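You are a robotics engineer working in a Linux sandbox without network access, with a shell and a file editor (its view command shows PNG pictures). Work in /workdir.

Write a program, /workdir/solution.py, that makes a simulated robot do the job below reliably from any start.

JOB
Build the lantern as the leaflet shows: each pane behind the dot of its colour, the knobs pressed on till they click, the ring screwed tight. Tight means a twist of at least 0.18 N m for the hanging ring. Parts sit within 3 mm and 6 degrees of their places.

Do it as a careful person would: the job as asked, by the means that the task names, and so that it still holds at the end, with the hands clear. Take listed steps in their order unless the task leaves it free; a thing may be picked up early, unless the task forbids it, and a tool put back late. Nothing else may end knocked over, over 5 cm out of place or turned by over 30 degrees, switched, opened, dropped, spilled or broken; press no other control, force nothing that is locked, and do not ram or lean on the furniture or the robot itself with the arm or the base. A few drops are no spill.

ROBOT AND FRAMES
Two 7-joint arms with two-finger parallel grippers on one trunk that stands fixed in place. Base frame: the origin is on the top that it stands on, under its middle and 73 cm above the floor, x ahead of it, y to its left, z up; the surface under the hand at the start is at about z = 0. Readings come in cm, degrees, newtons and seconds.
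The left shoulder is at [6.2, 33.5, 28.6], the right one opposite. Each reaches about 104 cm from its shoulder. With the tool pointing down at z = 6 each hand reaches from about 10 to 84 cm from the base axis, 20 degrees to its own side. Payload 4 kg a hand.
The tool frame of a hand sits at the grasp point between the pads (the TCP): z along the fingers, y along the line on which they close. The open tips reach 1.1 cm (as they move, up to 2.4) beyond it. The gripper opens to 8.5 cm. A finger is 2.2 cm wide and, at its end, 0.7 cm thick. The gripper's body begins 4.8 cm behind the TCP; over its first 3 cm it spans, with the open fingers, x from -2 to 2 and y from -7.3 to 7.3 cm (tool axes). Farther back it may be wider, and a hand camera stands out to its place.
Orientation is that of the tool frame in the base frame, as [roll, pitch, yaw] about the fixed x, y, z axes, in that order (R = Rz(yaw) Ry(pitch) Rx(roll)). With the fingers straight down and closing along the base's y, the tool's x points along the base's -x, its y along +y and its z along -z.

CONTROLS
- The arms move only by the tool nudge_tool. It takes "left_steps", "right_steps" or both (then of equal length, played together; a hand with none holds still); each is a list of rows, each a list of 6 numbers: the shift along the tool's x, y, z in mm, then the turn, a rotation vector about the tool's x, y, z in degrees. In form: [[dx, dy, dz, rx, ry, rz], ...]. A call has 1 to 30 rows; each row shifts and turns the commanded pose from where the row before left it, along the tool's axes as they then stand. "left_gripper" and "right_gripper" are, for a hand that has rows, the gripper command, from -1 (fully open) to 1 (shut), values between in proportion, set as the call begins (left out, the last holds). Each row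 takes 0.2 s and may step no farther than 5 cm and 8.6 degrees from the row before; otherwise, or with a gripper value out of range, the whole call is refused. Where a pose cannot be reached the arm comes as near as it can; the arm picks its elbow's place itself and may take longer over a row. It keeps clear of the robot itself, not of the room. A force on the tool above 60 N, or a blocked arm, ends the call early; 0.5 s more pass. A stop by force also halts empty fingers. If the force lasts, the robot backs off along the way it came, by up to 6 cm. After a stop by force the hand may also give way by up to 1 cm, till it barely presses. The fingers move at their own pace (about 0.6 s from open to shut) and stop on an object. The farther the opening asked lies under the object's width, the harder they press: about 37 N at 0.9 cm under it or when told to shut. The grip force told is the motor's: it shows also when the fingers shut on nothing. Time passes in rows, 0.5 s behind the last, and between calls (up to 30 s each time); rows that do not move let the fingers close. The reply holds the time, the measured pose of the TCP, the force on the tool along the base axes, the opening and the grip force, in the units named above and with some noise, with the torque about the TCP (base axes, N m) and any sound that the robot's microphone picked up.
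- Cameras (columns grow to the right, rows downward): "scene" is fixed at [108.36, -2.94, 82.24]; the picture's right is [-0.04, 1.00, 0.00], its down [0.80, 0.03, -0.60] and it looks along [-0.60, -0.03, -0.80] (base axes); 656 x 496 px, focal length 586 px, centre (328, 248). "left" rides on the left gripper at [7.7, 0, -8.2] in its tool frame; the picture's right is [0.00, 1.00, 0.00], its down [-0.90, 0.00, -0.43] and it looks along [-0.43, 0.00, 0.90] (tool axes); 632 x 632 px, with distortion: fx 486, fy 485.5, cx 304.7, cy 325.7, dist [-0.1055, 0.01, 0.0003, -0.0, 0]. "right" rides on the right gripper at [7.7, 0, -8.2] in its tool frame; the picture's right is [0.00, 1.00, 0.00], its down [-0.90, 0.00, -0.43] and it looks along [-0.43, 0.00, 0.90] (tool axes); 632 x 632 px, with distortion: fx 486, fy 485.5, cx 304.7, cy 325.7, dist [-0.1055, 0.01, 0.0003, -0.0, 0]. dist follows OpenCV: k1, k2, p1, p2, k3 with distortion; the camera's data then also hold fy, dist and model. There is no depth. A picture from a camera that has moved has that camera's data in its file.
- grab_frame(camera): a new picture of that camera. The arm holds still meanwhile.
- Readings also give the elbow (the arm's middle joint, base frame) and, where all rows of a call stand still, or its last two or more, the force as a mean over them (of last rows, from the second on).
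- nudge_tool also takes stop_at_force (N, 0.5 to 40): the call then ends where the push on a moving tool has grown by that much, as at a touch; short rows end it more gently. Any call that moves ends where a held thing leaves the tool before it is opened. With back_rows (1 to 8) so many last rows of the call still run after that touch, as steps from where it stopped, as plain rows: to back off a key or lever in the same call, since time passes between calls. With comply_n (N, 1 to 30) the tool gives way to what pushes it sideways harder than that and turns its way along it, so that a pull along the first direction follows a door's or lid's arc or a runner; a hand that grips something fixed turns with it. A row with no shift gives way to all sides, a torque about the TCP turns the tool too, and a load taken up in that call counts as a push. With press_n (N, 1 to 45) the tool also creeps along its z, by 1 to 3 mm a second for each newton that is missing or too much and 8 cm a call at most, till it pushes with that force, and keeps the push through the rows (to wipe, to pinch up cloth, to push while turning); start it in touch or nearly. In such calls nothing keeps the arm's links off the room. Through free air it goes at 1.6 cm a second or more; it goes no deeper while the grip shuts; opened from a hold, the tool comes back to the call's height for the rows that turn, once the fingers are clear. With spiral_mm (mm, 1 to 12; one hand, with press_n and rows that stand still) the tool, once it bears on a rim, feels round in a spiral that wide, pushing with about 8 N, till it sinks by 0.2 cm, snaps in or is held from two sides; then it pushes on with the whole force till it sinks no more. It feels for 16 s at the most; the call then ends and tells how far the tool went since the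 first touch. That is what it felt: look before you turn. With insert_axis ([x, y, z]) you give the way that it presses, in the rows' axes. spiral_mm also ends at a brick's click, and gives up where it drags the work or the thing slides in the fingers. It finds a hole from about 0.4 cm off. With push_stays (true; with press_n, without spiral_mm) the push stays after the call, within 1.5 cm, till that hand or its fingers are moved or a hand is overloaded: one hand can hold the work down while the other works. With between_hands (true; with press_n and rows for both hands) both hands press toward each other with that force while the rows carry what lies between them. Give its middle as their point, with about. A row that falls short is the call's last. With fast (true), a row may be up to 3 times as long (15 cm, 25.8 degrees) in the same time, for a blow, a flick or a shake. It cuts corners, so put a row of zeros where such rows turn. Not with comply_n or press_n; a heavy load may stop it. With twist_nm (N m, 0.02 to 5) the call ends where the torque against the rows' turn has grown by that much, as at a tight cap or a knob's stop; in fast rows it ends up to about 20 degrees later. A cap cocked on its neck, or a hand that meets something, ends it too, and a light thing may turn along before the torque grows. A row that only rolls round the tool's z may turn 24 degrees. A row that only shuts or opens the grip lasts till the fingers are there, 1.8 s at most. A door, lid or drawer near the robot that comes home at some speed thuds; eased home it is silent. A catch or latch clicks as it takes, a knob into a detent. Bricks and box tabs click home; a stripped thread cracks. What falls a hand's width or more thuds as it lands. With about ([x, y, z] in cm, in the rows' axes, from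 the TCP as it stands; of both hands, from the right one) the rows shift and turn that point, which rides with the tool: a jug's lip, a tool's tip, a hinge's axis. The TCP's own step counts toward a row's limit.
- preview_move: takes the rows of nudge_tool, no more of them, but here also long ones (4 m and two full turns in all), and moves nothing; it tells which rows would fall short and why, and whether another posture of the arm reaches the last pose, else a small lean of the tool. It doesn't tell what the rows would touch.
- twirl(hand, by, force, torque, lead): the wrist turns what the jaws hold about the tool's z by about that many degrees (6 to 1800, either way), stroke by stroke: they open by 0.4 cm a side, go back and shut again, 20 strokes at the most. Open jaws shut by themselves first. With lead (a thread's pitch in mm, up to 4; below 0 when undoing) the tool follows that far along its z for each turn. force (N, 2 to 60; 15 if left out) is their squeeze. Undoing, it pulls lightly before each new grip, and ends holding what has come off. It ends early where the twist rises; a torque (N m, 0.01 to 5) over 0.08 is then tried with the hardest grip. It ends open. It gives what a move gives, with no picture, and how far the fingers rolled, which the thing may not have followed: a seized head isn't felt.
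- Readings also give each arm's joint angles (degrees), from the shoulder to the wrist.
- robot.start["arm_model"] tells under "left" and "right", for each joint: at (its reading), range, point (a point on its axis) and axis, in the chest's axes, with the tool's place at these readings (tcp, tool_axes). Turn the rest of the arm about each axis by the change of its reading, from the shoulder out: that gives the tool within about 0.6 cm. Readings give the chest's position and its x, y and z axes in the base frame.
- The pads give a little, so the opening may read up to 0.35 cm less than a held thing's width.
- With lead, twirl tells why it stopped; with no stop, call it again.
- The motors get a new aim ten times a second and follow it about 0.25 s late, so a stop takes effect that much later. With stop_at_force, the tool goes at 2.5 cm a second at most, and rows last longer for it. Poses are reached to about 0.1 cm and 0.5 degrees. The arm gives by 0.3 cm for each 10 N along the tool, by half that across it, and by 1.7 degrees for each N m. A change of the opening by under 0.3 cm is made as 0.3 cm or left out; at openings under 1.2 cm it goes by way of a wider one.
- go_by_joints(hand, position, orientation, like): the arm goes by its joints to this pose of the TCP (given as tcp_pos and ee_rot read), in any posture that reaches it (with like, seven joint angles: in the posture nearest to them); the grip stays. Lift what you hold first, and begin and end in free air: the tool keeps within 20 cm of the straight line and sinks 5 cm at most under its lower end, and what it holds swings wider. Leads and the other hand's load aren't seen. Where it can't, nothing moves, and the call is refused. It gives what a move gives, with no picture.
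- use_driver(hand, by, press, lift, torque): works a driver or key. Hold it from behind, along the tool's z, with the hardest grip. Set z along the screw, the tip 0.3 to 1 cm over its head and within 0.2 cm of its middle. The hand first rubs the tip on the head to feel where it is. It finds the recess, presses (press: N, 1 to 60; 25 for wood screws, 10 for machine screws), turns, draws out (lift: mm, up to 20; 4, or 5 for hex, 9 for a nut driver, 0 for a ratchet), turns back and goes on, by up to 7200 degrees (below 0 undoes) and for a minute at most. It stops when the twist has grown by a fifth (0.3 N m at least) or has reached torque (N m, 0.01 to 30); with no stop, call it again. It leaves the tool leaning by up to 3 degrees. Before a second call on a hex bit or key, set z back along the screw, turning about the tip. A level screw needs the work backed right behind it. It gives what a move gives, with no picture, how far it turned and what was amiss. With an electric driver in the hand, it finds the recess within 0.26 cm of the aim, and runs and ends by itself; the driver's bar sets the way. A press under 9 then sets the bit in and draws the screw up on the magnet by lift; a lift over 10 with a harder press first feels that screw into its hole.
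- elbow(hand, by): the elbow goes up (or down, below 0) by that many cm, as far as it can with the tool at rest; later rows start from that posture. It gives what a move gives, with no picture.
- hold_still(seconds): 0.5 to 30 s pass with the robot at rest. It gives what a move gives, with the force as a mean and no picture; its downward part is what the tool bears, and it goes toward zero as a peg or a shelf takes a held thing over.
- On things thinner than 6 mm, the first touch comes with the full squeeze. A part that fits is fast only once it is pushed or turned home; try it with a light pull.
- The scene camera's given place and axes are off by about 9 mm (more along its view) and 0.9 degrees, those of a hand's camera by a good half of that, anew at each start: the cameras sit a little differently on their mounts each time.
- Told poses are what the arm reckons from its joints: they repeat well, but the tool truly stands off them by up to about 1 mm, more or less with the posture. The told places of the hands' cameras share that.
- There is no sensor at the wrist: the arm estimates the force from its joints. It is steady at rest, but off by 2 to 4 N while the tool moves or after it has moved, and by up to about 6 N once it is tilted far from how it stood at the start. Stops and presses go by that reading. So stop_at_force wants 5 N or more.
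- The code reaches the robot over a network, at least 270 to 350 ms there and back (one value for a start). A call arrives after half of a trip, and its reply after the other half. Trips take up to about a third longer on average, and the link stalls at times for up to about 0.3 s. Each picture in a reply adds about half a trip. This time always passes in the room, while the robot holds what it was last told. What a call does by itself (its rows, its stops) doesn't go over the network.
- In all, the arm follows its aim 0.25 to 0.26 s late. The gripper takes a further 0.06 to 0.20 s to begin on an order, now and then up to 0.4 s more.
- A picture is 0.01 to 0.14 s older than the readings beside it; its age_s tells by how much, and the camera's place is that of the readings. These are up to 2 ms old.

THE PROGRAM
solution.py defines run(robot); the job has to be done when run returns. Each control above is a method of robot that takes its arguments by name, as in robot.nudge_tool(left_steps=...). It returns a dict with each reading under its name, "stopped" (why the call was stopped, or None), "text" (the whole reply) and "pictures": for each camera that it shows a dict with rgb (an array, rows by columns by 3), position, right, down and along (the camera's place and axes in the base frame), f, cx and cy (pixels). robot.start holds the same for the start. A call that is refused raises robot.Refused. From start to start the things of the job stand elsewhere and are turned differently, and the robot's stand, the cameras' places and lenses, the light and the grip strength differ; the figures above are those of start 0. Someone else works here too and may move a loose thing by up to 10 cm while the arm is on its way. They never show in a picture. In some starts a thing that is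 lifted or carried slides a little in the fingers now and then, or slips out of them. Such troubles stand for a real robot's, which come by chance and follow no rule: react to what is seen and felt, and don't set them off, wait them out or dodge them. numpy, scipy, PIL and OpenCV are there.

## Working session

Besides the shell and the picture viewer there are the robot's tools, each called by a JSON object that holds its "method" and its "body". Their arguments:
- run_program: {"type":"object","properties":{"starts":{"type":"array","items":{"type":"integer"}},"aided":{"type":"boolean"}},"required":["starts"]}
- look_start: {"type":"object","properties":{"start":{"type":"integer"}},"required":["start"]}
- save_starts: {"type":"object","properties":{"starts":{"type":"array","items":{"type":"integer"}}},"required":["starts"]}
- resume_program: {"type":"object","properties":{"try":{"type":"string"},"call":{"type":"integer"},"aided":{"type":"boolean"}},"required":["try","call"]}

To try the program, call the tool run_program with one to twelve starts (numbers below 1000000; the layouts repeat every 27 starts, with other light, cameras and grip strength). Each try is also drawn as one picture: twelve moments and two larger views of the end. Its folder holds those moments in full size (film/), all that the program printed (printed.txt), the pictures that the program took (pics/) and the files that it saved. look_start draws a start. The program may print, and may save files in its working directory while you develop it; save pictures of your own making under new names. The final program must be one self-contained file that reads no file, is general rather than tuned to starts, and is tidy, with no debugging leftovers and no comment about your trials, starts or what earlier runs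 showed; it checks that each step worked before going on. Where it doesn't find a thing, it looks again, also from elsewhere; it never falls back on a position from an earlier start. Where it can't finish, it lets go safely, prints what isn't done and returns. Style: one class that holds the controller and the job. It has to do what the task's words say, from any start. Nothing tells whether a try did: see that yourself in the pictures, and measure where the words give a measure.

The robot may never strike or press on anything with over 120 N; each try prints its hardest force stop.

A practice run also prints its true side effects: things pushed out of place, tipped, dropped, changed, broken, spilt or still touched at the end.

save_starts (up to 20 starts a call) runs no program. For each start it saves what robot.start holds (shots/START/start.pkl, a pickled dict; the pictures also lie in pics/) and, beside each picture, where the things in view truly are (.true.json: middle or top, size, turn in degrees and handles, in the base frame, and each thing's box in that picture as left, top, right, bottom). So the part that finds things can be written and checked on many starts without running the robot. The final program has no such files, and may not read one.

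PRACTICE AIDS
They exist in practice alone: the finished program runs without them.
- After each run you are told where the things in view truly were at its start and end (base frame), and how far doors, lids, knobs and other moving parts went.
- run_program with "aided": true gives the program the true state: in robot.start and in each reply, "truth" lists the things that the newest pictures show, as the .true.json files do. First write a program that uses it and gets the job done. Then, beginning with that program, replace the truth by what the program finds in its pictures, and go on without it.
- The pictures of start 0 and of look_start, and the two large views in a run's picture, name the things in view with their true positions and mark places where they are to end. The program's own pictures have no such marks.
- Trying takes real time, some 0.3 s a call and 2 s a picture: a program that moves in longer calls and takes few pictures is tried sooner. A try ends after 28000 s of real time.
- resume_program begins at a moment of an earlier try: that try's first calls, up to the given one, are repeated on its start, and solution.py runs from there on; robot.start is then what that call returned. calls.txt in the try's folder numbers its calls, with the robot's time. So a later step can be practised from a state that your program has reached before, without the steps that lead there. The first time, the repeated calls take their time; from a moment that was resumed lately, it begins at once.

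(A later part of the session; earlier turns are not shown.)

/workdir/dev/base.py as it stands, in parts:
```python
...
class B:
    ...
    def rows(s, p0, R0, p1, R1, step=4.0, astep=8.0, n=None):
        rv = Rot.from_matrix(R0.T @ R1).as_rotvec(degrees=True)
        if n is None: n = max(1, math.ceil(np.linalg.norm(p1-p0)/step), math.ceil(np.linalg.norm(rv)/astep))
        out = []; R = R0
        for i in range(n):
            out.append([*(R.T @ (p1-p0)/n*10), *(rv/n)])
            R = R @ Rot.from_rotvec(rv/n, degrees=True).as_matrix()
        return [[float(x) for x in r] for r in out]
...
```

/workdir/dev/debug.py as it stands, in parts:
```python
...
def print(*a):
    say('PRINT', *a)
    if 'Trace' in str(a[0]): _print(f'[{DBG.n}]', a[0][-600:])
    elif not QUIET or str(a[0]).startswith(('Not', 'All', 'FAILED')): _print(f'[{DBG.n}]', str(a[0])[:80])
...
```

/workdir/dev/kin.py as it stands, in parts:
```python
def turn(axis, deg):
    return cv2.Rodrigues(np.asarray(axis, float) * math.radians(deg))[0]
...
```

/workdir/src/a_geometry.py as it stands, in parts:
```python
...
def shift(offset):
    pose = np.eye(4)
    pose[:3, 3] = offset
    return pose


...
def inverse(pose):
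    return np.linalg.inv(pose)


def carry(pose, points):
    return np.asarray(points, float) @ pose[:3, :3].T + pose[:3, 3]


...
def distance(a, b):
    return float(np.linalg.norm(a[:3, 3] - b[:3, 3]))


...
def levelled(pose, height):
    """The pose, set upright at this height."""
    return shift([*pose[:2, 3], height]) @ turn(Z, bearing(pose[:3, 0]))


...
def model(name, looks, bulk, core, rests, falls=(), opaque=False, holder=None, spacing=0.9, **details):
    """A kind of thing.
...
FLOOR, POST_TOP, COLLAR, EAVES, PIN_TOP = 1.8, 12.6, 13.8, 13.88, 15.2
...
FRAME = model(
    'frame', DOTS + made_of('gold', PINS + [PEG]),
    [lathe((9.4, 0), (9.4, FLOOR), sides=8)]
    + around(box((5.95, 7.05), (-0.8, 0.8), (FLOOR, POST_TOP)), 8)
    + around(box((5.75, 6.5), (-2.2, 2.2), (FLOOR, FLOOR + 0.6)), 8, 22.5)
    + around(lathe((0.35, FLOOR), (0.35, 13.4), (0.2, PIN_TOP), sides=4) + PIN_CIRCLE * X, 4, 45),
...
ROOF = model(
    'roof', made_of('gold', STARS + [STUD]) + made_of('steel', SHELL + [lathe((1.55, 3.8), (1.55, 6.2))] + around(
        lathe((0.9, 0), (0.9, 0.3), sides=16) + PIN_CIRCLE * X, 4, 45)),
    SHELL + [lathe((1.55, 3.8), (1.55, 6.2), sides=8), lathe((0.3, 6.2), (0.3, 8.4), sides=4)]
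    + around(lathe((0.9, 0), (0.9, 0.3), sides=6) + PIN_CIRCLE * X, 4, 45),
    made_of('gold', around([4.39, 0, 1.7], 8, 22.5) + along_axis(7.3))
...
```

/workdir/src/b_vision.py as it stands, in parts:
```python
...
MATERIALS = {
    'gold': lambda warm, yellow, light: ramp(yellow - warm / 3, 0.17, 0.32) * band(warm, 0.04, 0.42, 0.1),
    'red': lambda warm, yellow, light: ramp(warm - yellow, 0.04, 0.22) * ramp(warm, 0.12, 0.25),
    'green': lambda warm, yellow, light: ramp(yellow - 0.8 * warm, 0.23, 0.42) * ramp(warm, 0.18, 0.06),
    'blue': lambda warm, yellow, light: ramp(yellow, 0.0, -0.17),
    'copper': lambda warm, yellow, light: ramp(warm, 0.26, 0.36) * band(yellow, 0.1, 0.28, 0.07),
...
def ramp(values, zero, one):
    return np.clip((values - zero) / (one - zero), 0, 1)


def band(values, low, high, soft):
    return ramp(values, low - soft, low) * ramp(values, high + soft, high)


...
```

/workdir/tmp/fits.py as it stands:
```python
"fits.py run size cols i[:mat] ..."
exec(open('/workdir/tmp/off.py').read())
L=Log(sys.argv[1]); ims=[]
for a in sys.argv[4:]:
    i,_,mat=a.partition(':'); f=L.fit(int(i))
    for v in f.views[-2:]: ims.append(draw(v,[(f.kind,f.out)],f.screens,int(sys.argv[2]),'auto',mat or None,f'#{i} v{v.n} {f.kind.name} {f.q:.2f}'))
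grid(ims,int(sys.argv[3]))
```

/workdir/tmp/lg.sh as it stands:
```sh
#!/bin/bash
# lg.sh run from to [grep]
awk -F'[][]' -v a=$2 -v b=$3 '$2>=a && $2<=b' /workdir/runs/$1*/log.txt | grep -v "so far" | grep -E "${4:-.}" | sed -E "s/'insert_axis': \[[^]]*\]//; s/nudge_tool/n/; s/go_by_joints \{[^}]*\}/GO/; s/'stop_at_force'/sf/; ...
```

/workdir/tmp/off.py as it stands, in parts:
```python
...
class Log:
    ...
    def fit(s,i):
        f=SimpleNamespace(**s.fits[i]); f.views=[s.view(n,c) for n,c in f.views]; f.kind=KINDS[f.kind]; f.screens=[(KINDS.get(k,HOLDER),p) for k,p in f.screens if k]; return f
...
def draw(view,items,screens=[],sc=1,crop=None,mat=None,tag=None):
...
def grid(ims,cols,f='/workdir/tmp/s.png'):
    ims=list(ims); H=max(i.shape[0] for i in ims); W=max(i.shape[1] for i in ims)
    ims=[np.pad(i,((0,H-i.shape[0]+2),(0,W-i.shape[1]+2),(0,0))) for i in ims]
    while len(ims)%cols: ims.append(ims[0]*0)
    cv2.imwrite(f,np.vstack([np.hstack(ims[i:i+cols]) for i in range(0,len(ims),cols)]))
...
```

View /workdir/runs/024_start108/film.png

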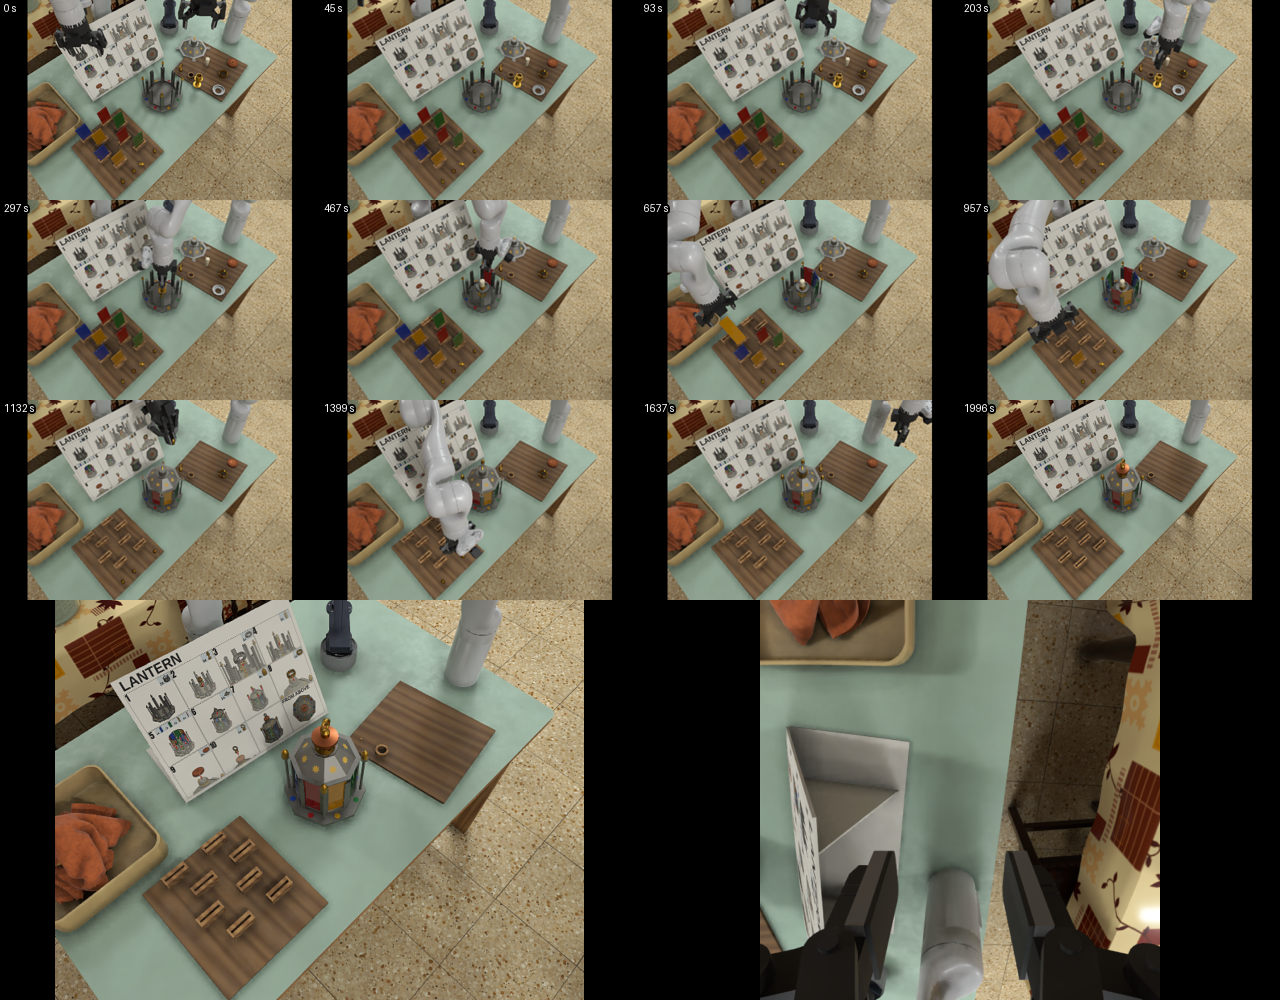

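```bash
cd /workdir && W=230 bash tmp/lg.sh 024_start121 490 540 "= |PRINT|TEXT|fit#|sf: 7|press" | grep -v "q 0.[01]" | cut -c1-170 | head -70; python3 tmp/fits.py 024_start121 420 3 436 469 441 474
```

```text
[492] fit#485 knob v[492] q 0.62 d [0. 0.03 0. ] [-0. 0. -0.] -> (42.97 -5.98 27.72 tilt 0.4 yaw -169.3 ax 78)
[492] fit#486 knob v[492] q 0.68 d [ 0.02 -0.01 0.04] [-0. -0.8 0.1] -> (42.97 -5.97 27.68 tilt 0.4 yaw -169.3 ax -50)
[492] fit#487 roof v[492] q 0.60 d [ 0.03 0.08 -0.01] [-0.2 0. -0.5] -> (45.54 -2.30 13.87 tilt 0.2 yaw 122.2 ax 84)
[495] fit#488 knob v[495] q 0.70 d [0. 0.02 0. ] [-0. 0. 0.] -> (43.82 -10.23 16.23 tilt 0.5 yaw -169.9 ax 73)
[495] fit#489 knob v[495] q 0.73 d [-0.06 0. 0.09] [-0. -0.5 0. ] -> (43.81 -10.13 16.20 tilt 0.2 yaw -169.9 ax -4)
[495] fit#490 roof v[492 495] q 0.46 d [-0. -0.04 0.04] [-0.3 0. 0. ] -> (45.54 -2.34 13.92 tilt 0.3 yaw 122.2 ax 82)
[495] fit#491 roof v[492 495] q 0.31 d [-0.08 -0.44 0.21] [-0.6 -0.1 2.3] -> (45.52 -2.44 14.09 tilt 0.6 yaw 167.3 ax 99)
[495] fit#492 roof v[492 495] q 0.32 d [-0.08 -0.04 0.22] [-0.6 -0.1 -2.7] -> (45.52 -2.44 14.10 tilt 0.6 yaw 77.3 ax 98)
[495] fit#493 roof v[492 495] q 0.46 d [ 0.34 -0.34 0.06] [-0.3 0.1 -7.8] -> (45.54 -2.34 13.94 tilt 0.4 yaw 122.2 ax 72)
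[495] fit#494 roof v[492 495] q 0.45 d [-0.06 -0.34 0.06] [-0.4 0.1 -2.8] -> (45.54 -2.34 13.94 tilt 0.4 yaw 122.2 ax 73)
[496] = aim 
[497] = slide_on knob short [0.03 0.04 0.25] 
[498] TEXT heard: thud
[500] fit#495 roof v[500] q 0.25 d [-0.09 0.52 0.09] [-0.1 -0. 0.9] -> (45.45 -1.81 13.97 tilt 0.1 yaw 123.1 ax 99)
[505] fit#501 roof v[503 505] q 0.61 d [ 0.04 -0.05 0.08] [0.2 0.1 0.2] -> (45.58 -2.38 13.96 tilt 0.2 yaw 122.5 ax -54)
[505] PRINT knob: it does not sit right
[505] = let_go 
[505] = plan knob cost 0.55 right h 0.95 hold [-0. 0. 2.83] axis [ 0. -0. -1.] 
[510] fit#505 knob v[510] q 0.77 d [-0.06 -0.08 -0. ] [-0. -0. -2.2] -> (69.67 -6.70 0.79 tilt 0.0 yaw -13.2 ax 112)
[510] fit#506 knob v[510] q 0.77 d [-0.01 0. -0. ] [-0. -0. -4.3] -> (69.66 -6.70 0.80 tilt 0.0 yaw -17.5 ax 102)
[517] fit#507 knob v[510 517] q 0.90 d [-0. -0.03 -0.01] [-0.9 -0.1 -6.6] -> (69.66 -6.73 0.79 tilt 0.9 yaw -17.7 ax 94)
[517] fit#508 knob v[510 517] q 0.90 d [ 0. -0. -0.] [-0. -0. -5.3] -> (69.66 -6.72 0.80 tilt 0.0 yaw -23.0 ax 97)
[520] = clasp knob width 1.48 hold [0.03 0. 2.93] 
[521] = take knob width 1.48 hold [0.03 0. 2.93] 
[525] fit#509 knob v[525] q 0.63 d [0. 0.01 0. ] [0. 0. 0.] -> (35.19 1.01 27.72 tilt 0.3 yaw -60.4 ax -82)
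[525] fit#510 knob v[525] q 0.64 d [0. 0. 0.03] [0. 0.7 0. ] -> (35.19 1.01 27.69 tilt 0.5 yaw -60.4 ax 170)
[525] fit#511 roof v[525] q 0.68 d [-0.08 -0.05 0.02] [-0. -0. -0.1] -> (45.51 -2.43 13.90 tilt 0.0 yaw 122.4 ax 93)
[528] fit#512 knob v[528] q 0.64 d [ 0. -0.01 0. ] [0. 0. 0.] -> (37.55 -0.71 16.38 tilt 0.3 yaw -60.4 ax -87)
[528] fit#513 knob v[528] q 0.65 d [ 0. -0. 0.04] [0. 0.9 0. ] -> (37.56 -0.71 16.34 tilt 0.8 yaw -60.5 ax 165)
[528] fit#514 roof v[525 528] q 0.78 d [ 0. -0.01 0.06] [-0. -0.2 0. ] -> (45.51 -2.44 13.94 tilt 0.2 yaw 122.4 ax 180)
[529] = aim 
[530] = slide_on knob short [0.01 0.01 0.36] 
[531] TEXT heard: thud
[533] fit#515 roof v[533] q 0.82 d [-0. -0.01 0.08] [ 0.1 -0.2 0.1] -> (45.51 -2.45 13.96 tilt 0.2 yaw 122.4 ax -164)
[538] fit#517 roof v[536 538] q 0.62 d [0.05 0.05 0.04] [-0.1 -0. -0. ] -> (45.56 -2.40 13.92 tilt 0.1 yaw 122.4 ax 101)
[538] PRINT knob: it does not sit right
[538] = let_go 
```

View /workdir/tmp/s.png

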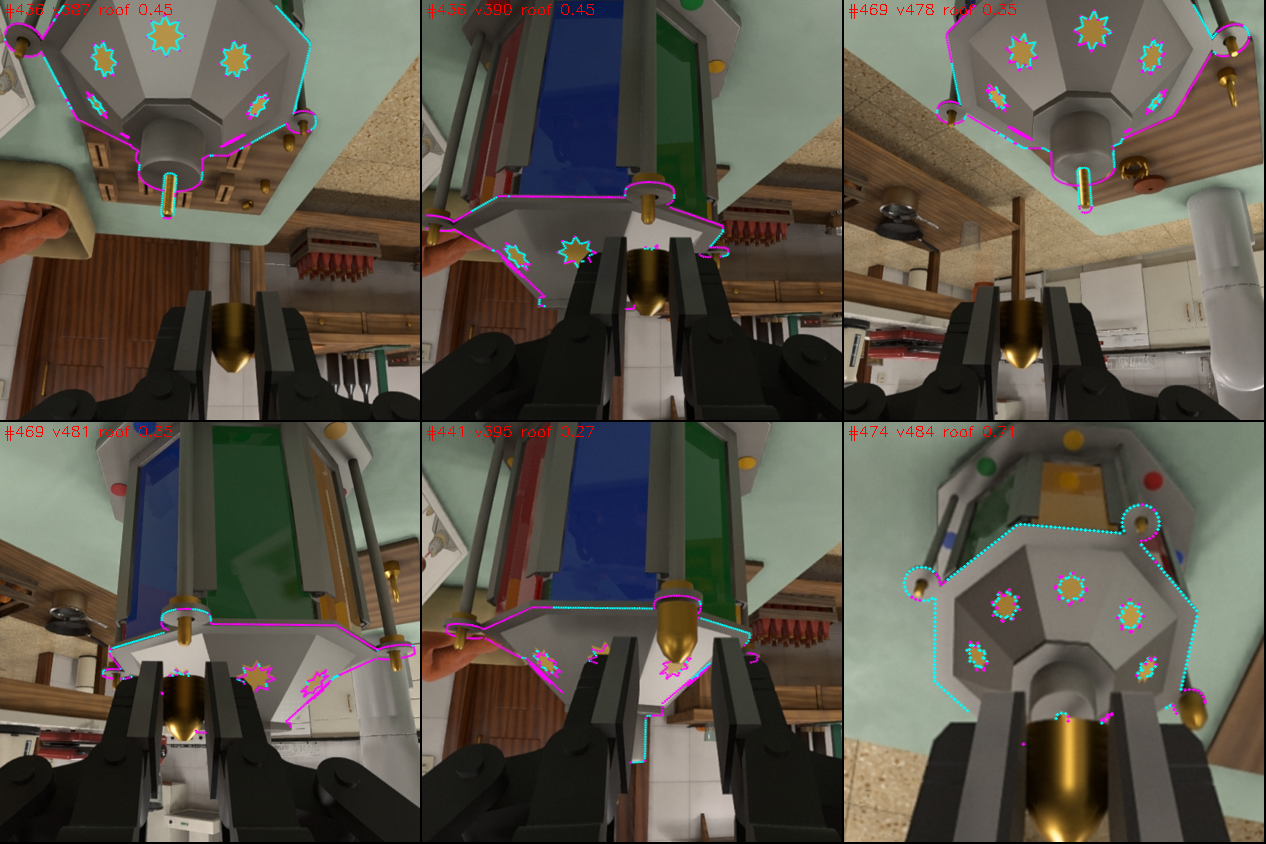

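```bash
cd /workdir && cat tmp/off.py; grep -h -B0 "held thing left" runs/0{15,19,20,23,24}_*/log.txt | grep -v PRINT | sed -E "s/(nudge_tool|go_by_joints) (\{[^}]*\}) t [0-9.]+ (\[[^]]*\]).*w ([0-9.]+) (stopped[^(]*).*/\1 \3 \5/" | cut -c1-120
```

```text
import sys,time,json,glob,os,pickle
src=''.join(open(f).read() for f in sorted(glob.glob('/workdir/src/*.py')))
exec(compile(src,'core','exec'))
np.set_printoptions(suppress=True,linewidth=200)
KINDS = {k.name: k for k in [FRAME, CANDLESTICK, PAN, CANDLE, ROOF, KNOB, CROWN, HOOD, RING, *PANES.values()]}
def mkview(path,cal=np.zeros(6),width=8.5):
    c=json.load(open(path.replace('.png','.json'))); rgb=cv2.imread(path)[:,:,::-1].copy()
    b=os.path.basename(path); hand='left' if 'left' in b else 'right' if 'right' in b else 'scene'
    told=pose_of(c['position'],np.array(c['down']),np.array(c['along']))
    tc=table_colour(rgb)
    if tc is None: tc=np.array([140,160,144],np.float32)
    return SimpleNamespace(name=hand,rgb=rgb,gain=TABLE_TINT/tc,told=told,camera=told@shift(cal[:3])@turn(cal[3:6]),focus=np.array([c['f'],c.get('fy',c['f'])]),centre=np.array([c['cx'],c['cy']]),distortion=c.get('dist',[0]*5),maps={},screens=[] if hand=='scene' else [(gripper(width).front,told@inverse(CAMERA_MOUNT))])
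class Log:
    def __init__(s,run):
        s.dir=glob.glob(f'/workdir/runs/{run}*')[0]; s.d=pickle.load(open(glob.glob(s.dir+'/**/log.pkl',recursive=True)[0],'rb')); s.fits=s.d['fits']; s.table=s.d['table']
        s.pics={int(os.path.basename(f).split('_')[0]):f for f in glob.glob(s.dir+'/pics/*.png') if not os.path.basename(f).startswith('000')}
        s.order=dict(zip(sorted(s.d['views']),sorted(s.pics)))
    def view(s,n,camera=None):
        d=dict(s.d['views'][n]); v=SimpleNamespace(**d,rgb=cv2.imread(s.pics[s.order[n]])[:,:,::-1].copy(),maps={})
        v.screens=[] if v.name=='scene' else [(gripper(v.width).front,v.tool)]
        if camera is not None: v.camera=camera
        return v
    def fit(s,i):
        f=SimpleNamespace(**s.fits[i]); f.views=[s.view(n,c) for n,c in f.views]; f.kind=KINDS[f.kind]; f.screens=[(KINDS.get(k,HOLDER),p) for k,p in f.screens if k]; return f
    def state(s,n):
        import zlib; return pickle.loads(zlib.decompress(open(glob.glob(s.dir+f'/**/state_{n}.z',recursive=True)[0],'rb').read()))
def draw(view,items,screens=[],sc=1,crop=None,mat=None,tag=None):
    im=view.rgb[:,:,::-1].copy() if mat is None else cv2.cvtColor(likeness(view,mat),cv2.COLOR_GRAY2BGR)
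    x0=y0=0
    if crop:
        c=to_pixels(view,project(view,carry(items[0][1],items[0][0].points)))
        if crop=='auto': crop=int(np.clip((c.max(0)-c.min(0)).max()*1.3+20,60,632)); sc=sc/crop
        c=(c.min(0)+c.max(0))/2
        x0,y0=np.clip(c-crop/2,0,632-crop).astype(int); im=im[y0:y0+crop,x0:x0+crop]
    im=cv2.resize(im,None,fx=sc,fy=sc,interpolation=cv2.INTER_CUBIC)
    for kind,pose in items:
        m=match_edges(view,kind,pose,.12,[x for x in screens if x[1] is not pose]); px=to_pixels(view,project(view,carry(pose,m.points)))
        for p,w in zip(px,m.borne):
            cv2.circle(im,tuple((((p-[x0,y0]+.5)*sc-.5)*8).astype(int)),8 if sc>1.2 else 4,(255,255,0) if w>.5 else (255,0,255),-1,cv2.LINE_AA,3)
    if tag: cv2.putText(im,str(tag),(3,14),0,.5,(0,0,255),1)
    return im
def grid(ims,cols,f='/workdir/tmp/s.png'):
    ims=list(ims); H=max(i.shape[0] for i in ims); W=max(i.shape[1] for i in ims)
    ims=[np.pad(i,((0,H-i.shape[0]+2),(0,W-i.shape[1]+2),(0,0))) for i in ims]
    while len(ims)%cols: ims.append(ims[0]*0)
    cv2.imwrite(f,np.vstack([np.hstack(ims[i:i+cols]) for i in range(0,len(ims),cols)]))
def desc(T): return 'None' if T is None else f"{T[:3,3].round(2)} tilt {tilt(T):.1f} yaw {bearing(T[:3,0]):.1f} ax {bearing(T[:3,2]):.0f}"
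def chart_im(t):
    im=np.zeros(GRID.shape[:2]+(3,),np.uint8); im[t.top]=(90,90,90); im[t.bare]=(120,200,120); im[t.heights>.5]=(40,80,140); im[t.heights>11]=(0,140,255); im[t.heights>20]=(255,255,255); return im
if os.path.exists('/workdir/tmp/s.png'): os.remove('/workdir/tmp/s.png')
[72]   nudge_tool [48.67, 7.46, 21.9] stopped in row 6 
--
[190]   nudge_tool [64.16, -34.27, 22.52] stopped in row 4 
--
[115]   nudge_tool [61.57, 3.28, 18.22] stopped in row 4 
--
[75]   nudge_tool [40.54, 9.5, 6.76] stopped in row 3 
--
[460]   go_by_joints [14.59, 16.5, 24.76] stopped 
--
--
[677]   nudge_tool [56.94, 4.47, 8.71] stopped in row 9 
--
[703]   go_by_joints [61.53, -1.22, 28.38] stopped 
--
--
[116]   nudge_tool [60.03, 9.67, 5.69] stopped in row 2 
--
[419]   nudge_tool [53.52, -41.52, 16.4] stopped in row 3 
--
[162]   nudge_tool [31.48, 8.69, 5.86] stopped in row 3 
--
[1182]   go_by_joints [47.58, 12.99, 31.36] stopped 
--
--
[164]   go_by_joints [41.55, 17.17, 20.83] stopped 
--
--
[1128]   nudge_tool [73.23, -10.21, 22.43] stopped in row 9 
--
--
[1364]   nudge_tool [21.26, 40.66, 14.01] stopped in row 5 
--
[1447]   nudge_tool [49.06, 14.39, 21.29] stopped in row 5 
--
--
[143]   nudge_tool [39.63, 22.02, 12.81] stopped in row 4 
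--
[709]   nudge_tool [13.8, 17.89, 21.64] stopped in row 7 
--
--
[1238]   nudge_tool [51.94, -32.98, 7.28] stopped in row 14 
--
[1483]   nudge_tool [25.25, 4.99, 4.1] stopped in row 1 
--
[163]   nudge_tool [39.56, 20.92, 5.91] stopped in row 3 
--
[780]   go_by_joints [38.93, 0.56, 36.68] stopped 
--
--
[821]   nudge_tool [75.89, -37.27, 12.0] stopped in row 5 
--
[1263]   nudge_tool [50.02, 15.25, 4.03] stopped in row 3 
--
[1574]   nudge_tool [52.84, -0.51, 26.0] stopped in row 5 
--
[1780]   go_by_joints [36.12, 20.57, 40.91] stopped 
--
--
[621]   nudge_tool [57.97, 33.52, 15.85] stopped in row 6 
--
--
[691]   nudge_tool [60.24, -15.67, 5.48] stopped in row 1 
--
[167]   nudge_tool [59.06, -19.95, 16.39] stopped in row 4 
--
[213]   nudge_tool [41.95, -41.54, 16.44] stopped in row 3 
--
[802]   go_by_joints [48.61, 8.79, 24.44] stopped 
--
--
[259]   nudge_tool [47.67, -44.58, 16.38] stopped in row 3 
--
[560]   nudge_tool [35.87, 14.04, 5.4] stopped in row 2 
--
[620]    nudge_tool [53.83, 6.19, 5.39] stopped in row 2 
--
[432]   nudge_tool [77.17, -14.91, 27.79] stopped in row 12 
--
--
[532]   nudge_tool [32.23, 25.13, 25.86] stopped in row 11 
--
--
[92]   nudge_tool [57.16, 41.81, 11.0] stopped in row 3 
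--
[300]   nudge_tool [47.66, -44.54, 22.73] stopped in row 4 
--
[413]   go_by_joints [52.67, 13.55, 28.77] stopped 
--
--
[485]   nudge_tool [61.86, -30.63, 6.62] stopped in row 3 
--
[335]   nudge_tool [14.03, 14.32, 19.52] stopped in row 6 
--
[534]   nudge_tool [78.11, -41.21, 5.91] stopped in row 3 
--
[75]   nudge_tool [37.4, 12.65, 11.82] stopped in row 3 
--
[234]   nudge_tool [66.05, -27.88, 23.63] stopped in row 5 
--
[214]   nudge_tool [63.95, -34.66, 16.28] stopped in row 3 
--
[581]   go_by_joints [31.98, 23.08, 26.52] stopped 
```

```bash
cd /workdir && cat > tmp/t12.py <<'EOF'
exec(open('/workdir/tmp/off.py').read())
def looks_of(kind, off): return [(m, kind.points[a:b] + off) for m, a, b in kind.pieces]
R2 = model('lantern', looks_of(FRAME, 0) + looks_of(ROOF, EAVES * Z), FRAME.bulk + [p + EAVES * Z for p in ROOF.bulk], [], FRAME.rests, opaque=True, symmetry=180)
truth={109:(48.5,.8),110:(47.8,-10),111:(45.1,-10.4),112:(44.8,-5.8),113:(45,-10.8),114:(46.7,-6.7),115:(51.2,-.9),116:(47.1,-8.1),117:(44.5,-2.4),120:(48,-5.5),121:(45.5,-2.4)}
for s in map(int,sys.argv[1:]):
    L=Log(f'024_start{s}'); rows=[]
    for i,f in enumerate(L.fits):
        if f['kind']=='roof' and f['reach']==0.5 and f['slack'][2]==0.1 and f['n']<(490 if s==121 else 9999):
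            f=L.fit(i); fr=[p for k,p in f.screens if k is FRAME][0]; sc=[(k,p) for k,p in f.screens if k is not FRAME]
            p,q=fit(f.views,R2,levelled(fr,0),f.slack,sc,reach=.5)
            q45=fit(f.views,R2,p@turn(Z,45),f.slack,[(k,p@turn(Z,45)@inverse(p)@x) for k,x in sc],reach=.5)[1]
            o45=fit(f.views,ROOF,f.out@turn(Z,45),f.slack,[(k,p@turn(Z,45)@inverse(p)@x) for k,x in f.screens],reach=.5)[1]
            a=carry(f.out,4*Z)-[*truth[s],EAVES+4]; b=carry(p,(EAVES+4)*Z)-[*truth[s],EAVES+4]
            rows.append([f.n,len(f.views),f.q,o45,q,q45,np.linalg.norm(a[:2]),np.linalg.norm(b[:2]),a[2],b[2]])
    r=np.array(rows)
    if s==121: print(r.round(2))
    two=r[:,1]>1
    print(s,len(r),'q old min/mean %.2f %.2f margin %.2f %.2f| new %.2f %.2f margin %.2f %.2f'%(r[:,2].min(),r[:,2].mean(),(r[:,2]-r[:,3]).min(),(r[:,2]-r[:,3]).mean(),r[:,4].min(),r[:,4].mean(),(r[:,4]-r[:,5]).min(),(r[:,4]-r[:,5]).mean()),'max q45 %.2f'%r[:,5].max(),'err2 old',r[two,6].mean().round(2),r[two,6].max().round(2),'new',r[two,7].mean().round(2),r[two,7].max().round(2),'z',np.abs(r[two,8]).max().round(2),np.abs(r[two,9]).max().round(2),flush=True)
EOF
(python3 tmp/t12.py 121 109 110 111 112 > tmp/o1.txt &  python3 tmp/t12.py 113 114 115 116 117 120 > tmp/o2.txt; wait); cat tmp/o1.txt tmp/o2.txt
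```

```text
[[387.     1.     0.53   0.5    0.52   0.47   0.15   0.15   0.05   0.05]
 [390.     2.     0.45   0.39   0.49   0.33   0.16   0.15   0.04   0.03]
 [395.     1.     0.27   0.27   0.35   0.2    0.63   0.12   0.12   0.06]
 [408.     1.     0.75   0.63   0.76   0.57   0.03   0.04   0.03   0.02]
 [478.     1.     0.65   0.59   0.67   0.56   0.07   0.07   0.07   0.07]
 [481.     2.     0.35   0.36   0.53   0.36   0.     0.05   0.24   0.09]
 [484.     1.     0.71   0.54   0.74   0.46   0.11   0.1    0.02   0.04]
 [486.     1.     0.62   0.58   0.62   0.53   0.1    0.1    0.01   0.01]
 [489.     2.     0.31   0.41   0.45   0.34   0.02   0.05   0.17   0.07]]
121 9 q old min/mean 0.27 0.52 margin -0.10 0.04| new 0.35 0.57 margin 0.06 0.15 max q45 0.57 err2 old 0.06 0.16 new 0.09 0.15 z 0.24 0.09
109 21 q old min/mean 0.35 0.69 margin -0.05 0.05| new 0.24 0.65 margin -0.02 0.07 max q45 0.76 err2 old 0.09 0.15 new 0.08 0.13 z 0.09 0.1
110 21 q old min/mean 0.51 0.71 margin 0.01 0.07| new 0.49 0.71 margin 0.04 0.11 max q45 0.75 err2 old 0.11 0.17 new 0.11 0.17 z 0.11 0.05
111 21 q old min/mean 0.38 0.67 margin -0.01 0.06| new 0.40 0.66 margin 0.03 0.10 max q45 0.72 err2 old 0.06 0.1 new 0.06 0.11 z 0.09 0.09
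112 21 q old min/mean 0.42 0.69 margin -0.00 0.06| new 0.39 0.69 margin 0.03 0.09 max q45 0.74 err2 old 0.05 0.09 new 0.05 0.09 z 0.07 0.07
113 21 q old min/mean 0.45 0.67 margin 0.02 0.06| new 0.39 0.65 margin 0.04 0.10 max q45 0.73 err2 old 0.15 0.26 new 0.16 0.26 z 0.07 0.09
114 21 q old min/mean 0.41 0.66 margin -0.02 0.05| new 0.36 0.65 margin 0.03 0.09 max q45 0.75 err2 old 0.27 0.3 new 0.27 0.3 z 0.08 0.08
115 21 q old min/mean 0.39 0.66 margin 0.01 0.06| new 0.40 0.65 margin 0.02 0.11 max q45 0.76 err2 old 0.07 0.11 new 0.07 0.11 z 0.09 0.1
116 21 q old min/mean 0.38 0.68 margin 0.01 0.06| new 0.44 0.68 margin 0.01 0.10 max q45 0.75 err2 old 0.09 0.12 new 0.09 0.12 z 0.05 0.05
117 22 q old min/mean 0.35 0.67 margin 0.00 0.04| new 0.40 0.68 margin 0.01 0.10 max q45 0.74 err2 old 0.08 0.11 new 0.08 0.15 z 0.08 0.09
120 21 q old min/mean 0.45 0.70 margin -0.00 0.06| new 0.47 0.70 margin 0.03 0.11 max q45 0.73 err2 old 0.06 0.08 new 0.06 0.08 z 0.04 0.05
```

```bash
cd /workdir && cat > tmp/t13.py <<'EOF'
exec(open('/workdir/tmp/t12.py').read().split("for s in map")[0])
V={'old':(.3,.6),'b':(.2,.45),'c':(.15,.35),'d':(.1,.25)}
for s in sys.argv[1:]:
    L=Log(s); R={}
    for i,f in enumerate(L.fits):
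        tr=f['kind']=='roof' and f['reach']==0.5 and f['slack'][2]==0.1 and f['n']<(490 if '121' in s else 9999)
        other=f['kind'] in('roof','drip pan') and f['n']>70 and f['reach'] in (0.2,0.3,0.4) and f['q']>.25
        if not (tr or other): continue
        f=L.fit(i); key='track' if tr else f.kind.name+str(f.reach); qs=[]
        for k,(a,b) in V.items():
            MATERIALS['steel']=lambda warm, yellow, light: (band(warm, -0.04, 0.04, 0.06) * ramp(yellow, 0.12, 0.06) * ramp(light, a, b))
            for v in f.views: v.maps.pop('steel',None)
            if tr:
                fr=[p for k,p in f.screens if k is FRAME][0]; sc=[(k,p) for k,p in f.screens if k is not FRAME]
                p,q=fit(f.views,R2,levelled(fr,0),f.slack,sc,reach=.5); p=p@shift(EAVES*Z)
            else: p,q=fit(f.views,f.kind,f.pose,f.slack,f.screens,f.hinge,f.reach)
            qs.append((q,distance(p,f.out)))
        R.setdefault(key,[]).append(qs)
    for k,r in R.items(): r=np.array(r); print(s,'%-12s'%k,len(r),'min',r[...,0].min(0).round(2),'mean',r[...,0].mean(0).round(2),'shift',np.median(r[...,1],0).round(2),flush=True)
EOF
(python3 tmp/t13.py 024_start121 024_start109 > tmp/o1.txt &  python3 tmp/t13.py 024_start114 024_start117 > tmp/o2.txt; wait); cat tmp/o1.txt tmp/o2.txt
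```

```text
024_start121 drip pan0.3  2 min [0.94 0.94 0.94 0.93] mean [0.96 0.96 0.96 0.95] shift [0. 0. 0. 0.]
024_start121 drip pan0.2  2 min [0.84 0.83 0.8  0.74] mean [0.85 0.85 0.83 0.78] shift [0. 0. 0. 0.]
024_start121 drip pan0.4  1 min [0.63 0.6  0.54 0.51] mean [0.63 0.6  0.54 0.51] shift [0.   0.01 0.02 0.03]
024_start121 roof0.3      2 min [0.82 0.83 0.83 0.83] mean [0.84 0.84 0.84 0.84] shift [0. 0. 0. 0.]
024_start121 roof0.2      2 min [0.65 0.63 0.63 0.63] mean [0.68 0.66 0.66 0.66] shift [0. 0. 0. 0.]
024_start121 roof0.4      1 min [0.64 0.63 0.62 0.62] mean [0.64 0.63 0.62 0.62] shift [0.   0.   0.   0.01]
024_start121 track        9 min [0.35 0.41 0.41 0.41] mean [0.57 0.58 0.58 0.58] shift [0.02 0.03 0.03 0.03]
024_start109 drip pan0.3  2 min [0.94 0.92 0.94 0.94] mean [0.96 0.95 0.95 0.96] shift [0.   0.01 0.01 0.01]
024_start109 drip pan0.2  2 min [0.88 0.79 0.72 0.63] mean [0.89 0.85 0.81 0.74] shift [0. 0. 0. 0.]
024_start109 drip pan0.4  1 min [0.6  0.53 0.42 0.32] mean [0.6  0.53 0.42 0.32] shift [0.   0.01 0.03 0.05]
024_start109 roof0.3      2 min [0.64 0.64 0.64 0.64] mean [0.74 0.75 0.75 0.75] shift [0.   0.01 0.01 0.01]
024_start109 roof0.2      1 min [0.36 0.34 0.34 0.33] mean [0.36 0.34 0.34 0.33] shift [0.   0.01 0.01 0.01]
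024_start109 roof0.4      1 min [0.57 0.57 0.56 0.57] mean [0.57 0.57 0.56 0.57] shift [0.   0.01 0.01 0.01]
024_start109 track        21 min [0.24 0.24 0.24 0.24] mean [0.65 0.65 0.65 0.65] shift [0.01 0.01 0.01 0.01]
024_start114 drip pan0.3  2 min [0.94 0.95 0.95 0.95] mean [0.96 0.96 0.96 0.96] shift [0.   0.   0.01 0.01]
024_start114 drip pan0.2  2 min [0.82 0.87 0.87 0.8 ] mean [0.83 0.88 0.89 0.83] shift [0.   0.01 0.01 0.01]
024_start114 drip pan0.4  1 min [0.72 0.7  0.68 0.63] mean [0.72 0.7  0.68 0.63] shift [0.   0.01 0.02 0.02]
024_start114 roof0.3      4 min [0.68 0.7  0.7  0.7 ] mean [0.76 0.79 0.79 0.79] shift [0. 0. 0. 0.]
024_start114 roof0.2      2 min [0.36 0.42 0.44 0.44] mean [0.42 0.45 0.46 0.46] shift [0.   0.02 0.02 0.02]
024_start114 roof0.4      1 min [0.49 0.5  0.51 0.5 ] mean [0.49 0.5  0.51 0.5 ] shift [0.   0.01 0.01 0.01]
024_start114 track        21 min [0.36 0.41 0.41 0.41] mean [0.65 0.66 0.65 0.65] shift [0.01 0.01 0.01 0.01]
024_start117 drip pan0.3  7 min [0.94 0.93 0.94 0.94] mean [0.96 0.96 0.96 0.96] shift [0.   0.01 0.01 0.01]
024_start117 drip pan0.2  2 min [0.82 0.93 0.92 0.88] mean [0.86 0.93 0.92 0.89] shift [0.   0.01 0.01 0.01]
024_start117 drip pan0.4  1 min [0.65 0.58 0.51 0.46] mean [0.65 0.58 0.51 0.46] shift [0.   0.01 0.02 0.02]
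024_start117 roof0.3      2 min [0.76 0.77 0.77 0.77] mean [0.8  0.8  0.81 0.81] shift [0. 0. 0. 0.]
024_start117 roof0.2      2 min [0.64 0.64 0.64 0.65] mean [0.67 0.67 0.67 0.67] shift [0. 0. 0. 0.]
024_start117 roof0.4      1 min [0.75 0.75 0.75 0.74] mean [0.75 0.75 0.75 0.74] shift [0. 0. 0. 0.]
024_start117 track        22 min [0.4  0.43 0.43 0.43] mean [0.68 0.68 0.68 0.68] shift [0.01 0.01 0.01 0.01]
```

```bash
cd /workdir && cat > tmp/t14.py <<'EOF'
exec(open('/workdir/tmp/t12.py').read().split("for s in map")[0])
ims=[]
for s in sys.argv[1:]:
    L=Log(s); R=[]
    c=[(f['q'],i) for i,f in enumerate(L.fits) if f['kind']=='roof' and f['reach']==0.5 and f['slack'][2]==0.1 and f['n']<(490 if '121' in s else 9999)]
    q,i=min(c); f=L.fit(i)
    fr=[p for k,p in f.screens if k is FRAME][0]; sc=[(k,p) for k,p in f.screens if k is not FRAME]
    p,q=fit(f.views,R2,levelled(fr,0),f.slack,sc,reach=.5)
    for m in (None,'steel','gold'): ims.append(draw(f.views[-1],[(R2,p)],sc,0.62,None,m,f'{s[-3:]} {f.n} {q:.2f} {(f.views[-1].gain*160).round(2)}'))
grid(ims,3)
EOF
python3 tmp/t14.py 024_start121 024_start109 024_start114
```

```text
(no output)
```

View /workdir/tmp/s.png

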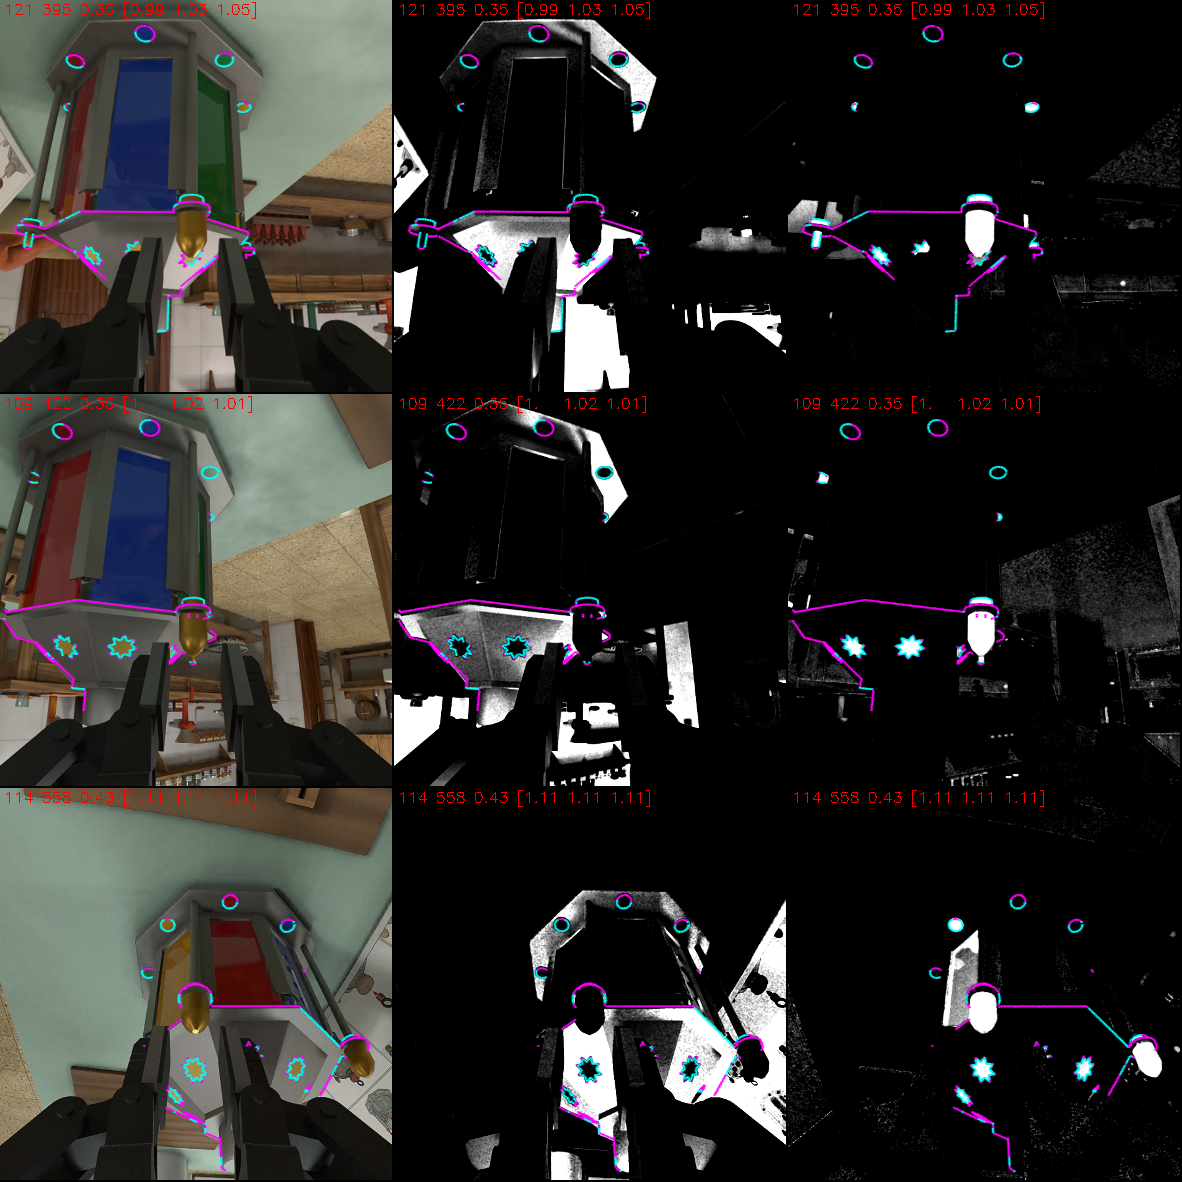

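```bash
cd /workdir && sed -i "s/looks_of(FRAME, 0) + looks_of(ROOF, EAVES \* Z),/looks_of(FRAME, 0) + [l for l in looks_of(ROOF, EAVES * Z) if l[0]=='gold'],/" tmp/t12.py && (python3 tmp/t12.py 121 109 110 111 112 > tmp/o1.txt &  python3 tmp/t12.py 113 114 115 116 117 120 > tmp/o2.txt; wait); cat tmp/o1.txt tmp/o2.txt
```

```text
[[387.     1.     0.53   0.5    0.62   0.56   0.15   0.11   0.05   0.11]
 [390.     2.     0.45   0.39   0.63   0.42   0.16   0.13   0.04   0.06]
 [395.     1.     0.27   0.27   0.46   0.17   0.63   0.07   0.12   0.07]
 [408.     1.     0.75   0.63   0.7    0.54   0.03   0.05   0.03   0.03]
 [478.     1.     0.65   0.59   0.64   0.57   0.07   0.03   0.07   0.13]
 [481.     2.     0.35   0.36   0.6    0.41   0.     0.03   0.24   0.13]
 [484.     1.     0.71   0.54   0.7    0.4    0.11   0.05   0.02   0.07]
 [486.     1.     0.62   0.58   0.56   0.5    0.1    0.04   0.01   0.1 ]
 [489.     2.     0.31   0.41   0.54   0.4    0.02   0.03   0.17   0.12]]
121 9 q old min/mean 0.27 0.52 margin -0.10 0.04| new 0.46 0.61 margin 0.06 0.17 max q45 0.57 err2 old 0.06 0.16 new 0.06 0.13 z 0.24 0.13
109 21 q old min/mean 0.35 0.69 margin -0.05 0.05| new 0.13 0.67 margin -0.03 0.06 max q45 0.77 err2 old 0.09 0.15 new 0.09 0.13 z 0.09 0.05
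110 21 q old min/mean 0.51 0.71 margin 0.01 0.07| new 0.56 0.74 margin -0.01 0.10 max q45 0.77 err2 old 0.11 0.17 new 0.11 0.15 z 0.11 0.08
111 21 q old min/mean 0.38 0.67 margin -0.01 0.06| new 0.54 0.71 margin -0.01 0.11 max q45 0.77 err2 old 0.06 0.1 new 0.04 0.07 z 0.09 0.11
112 21 q old min/mean 0.42 0.69 margin 0.01 0.06| new 0.53 0.72 margin -0.02 0.08 max q45 0.79 err2 old 0.05 0.09 new 0.05 0.09 z 0.07 0.1
113 21 q old min/mean 0.45 0.67 margin 0.02 0.06| new 0.52 0.72 margin -0.01 0.11 max q45 0.79 err2 old 0.15 0.26 new 0.14 0.25 z 0.07 0.08
114 21 q old min/mean 0.41 0.66 margin -0.02 0.05| new 0.53 0.70 margin -0.01 0.09 max q45 0.78 err2 old 0.27 0.3 new 0.26 0.31 z 0.08 0.06
115 21 q old min/mean 0.39 0.66 margin 0.01 0.05| new 0.51 0.69 margin 0.00 0.12 max q45 0.76 err2 old 0.07 0.11 new 0.06 0.1 z 0.09 0.03
116 21 q old min/mean 0.38 0.68 margin 0.00 0.05| new 0.52 0.70 margin -0.02 0.08 max q45 0.77 err2 old 0.09 0.12 new 0.09 0.12 z 0.05 0.11
117 22 q old min/mean 0.35 0.67 margin -0.01 0.04| new 0.50 0.70 margin 0.01 0.09 max q45 0.79 err2 old 0.08 0.11 new 0.08 0.11 z 0.08 0.06
120 21 q old min/mean 0.45 0.70 margin -0.00 0.06| new 0.56 0.73 margin -0.02 0.10 max q45 0.80 err2 old 0.06 0.08 new 0.05 0.07 z 0.04 0.06
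```

```bash
cd /workdir && cat > tmp/t14.py <<'EOF'
exec(open('/workdir/tmp/t12.py').read().split("for s in map")[0])
ims=[]
for s in sys.argv[1:]:
    L=Log(s); R=[]
    for i,f in enumerate(L.fits):
      if f['kind']=='roof' and f['reach']==0.5 and f['slack'][2]==0.1:
        f=L.fit(i)
        fr=[p for k,p in f.screens if k is FRAME][0]; sc=[(k,p) for k,p in f.screens if k is not FRAME]
        p,q=fit(f.views,R2,levelled(fr,0),f.slack,sc,reach=.5)
        R.append((q,draw(f.views[-1],[(R2,p)],sc,0.66,None,None,f'{s[-3:]} {f.n} {q:.2f}')))
    ims+=[x[1] for x in sorted(R,key=lambda x:x[0])[:3]]
grid(ims,3)
EOF
python3 tmp/t14.py 024_start109 023_start87
```

```text
(no output)
```

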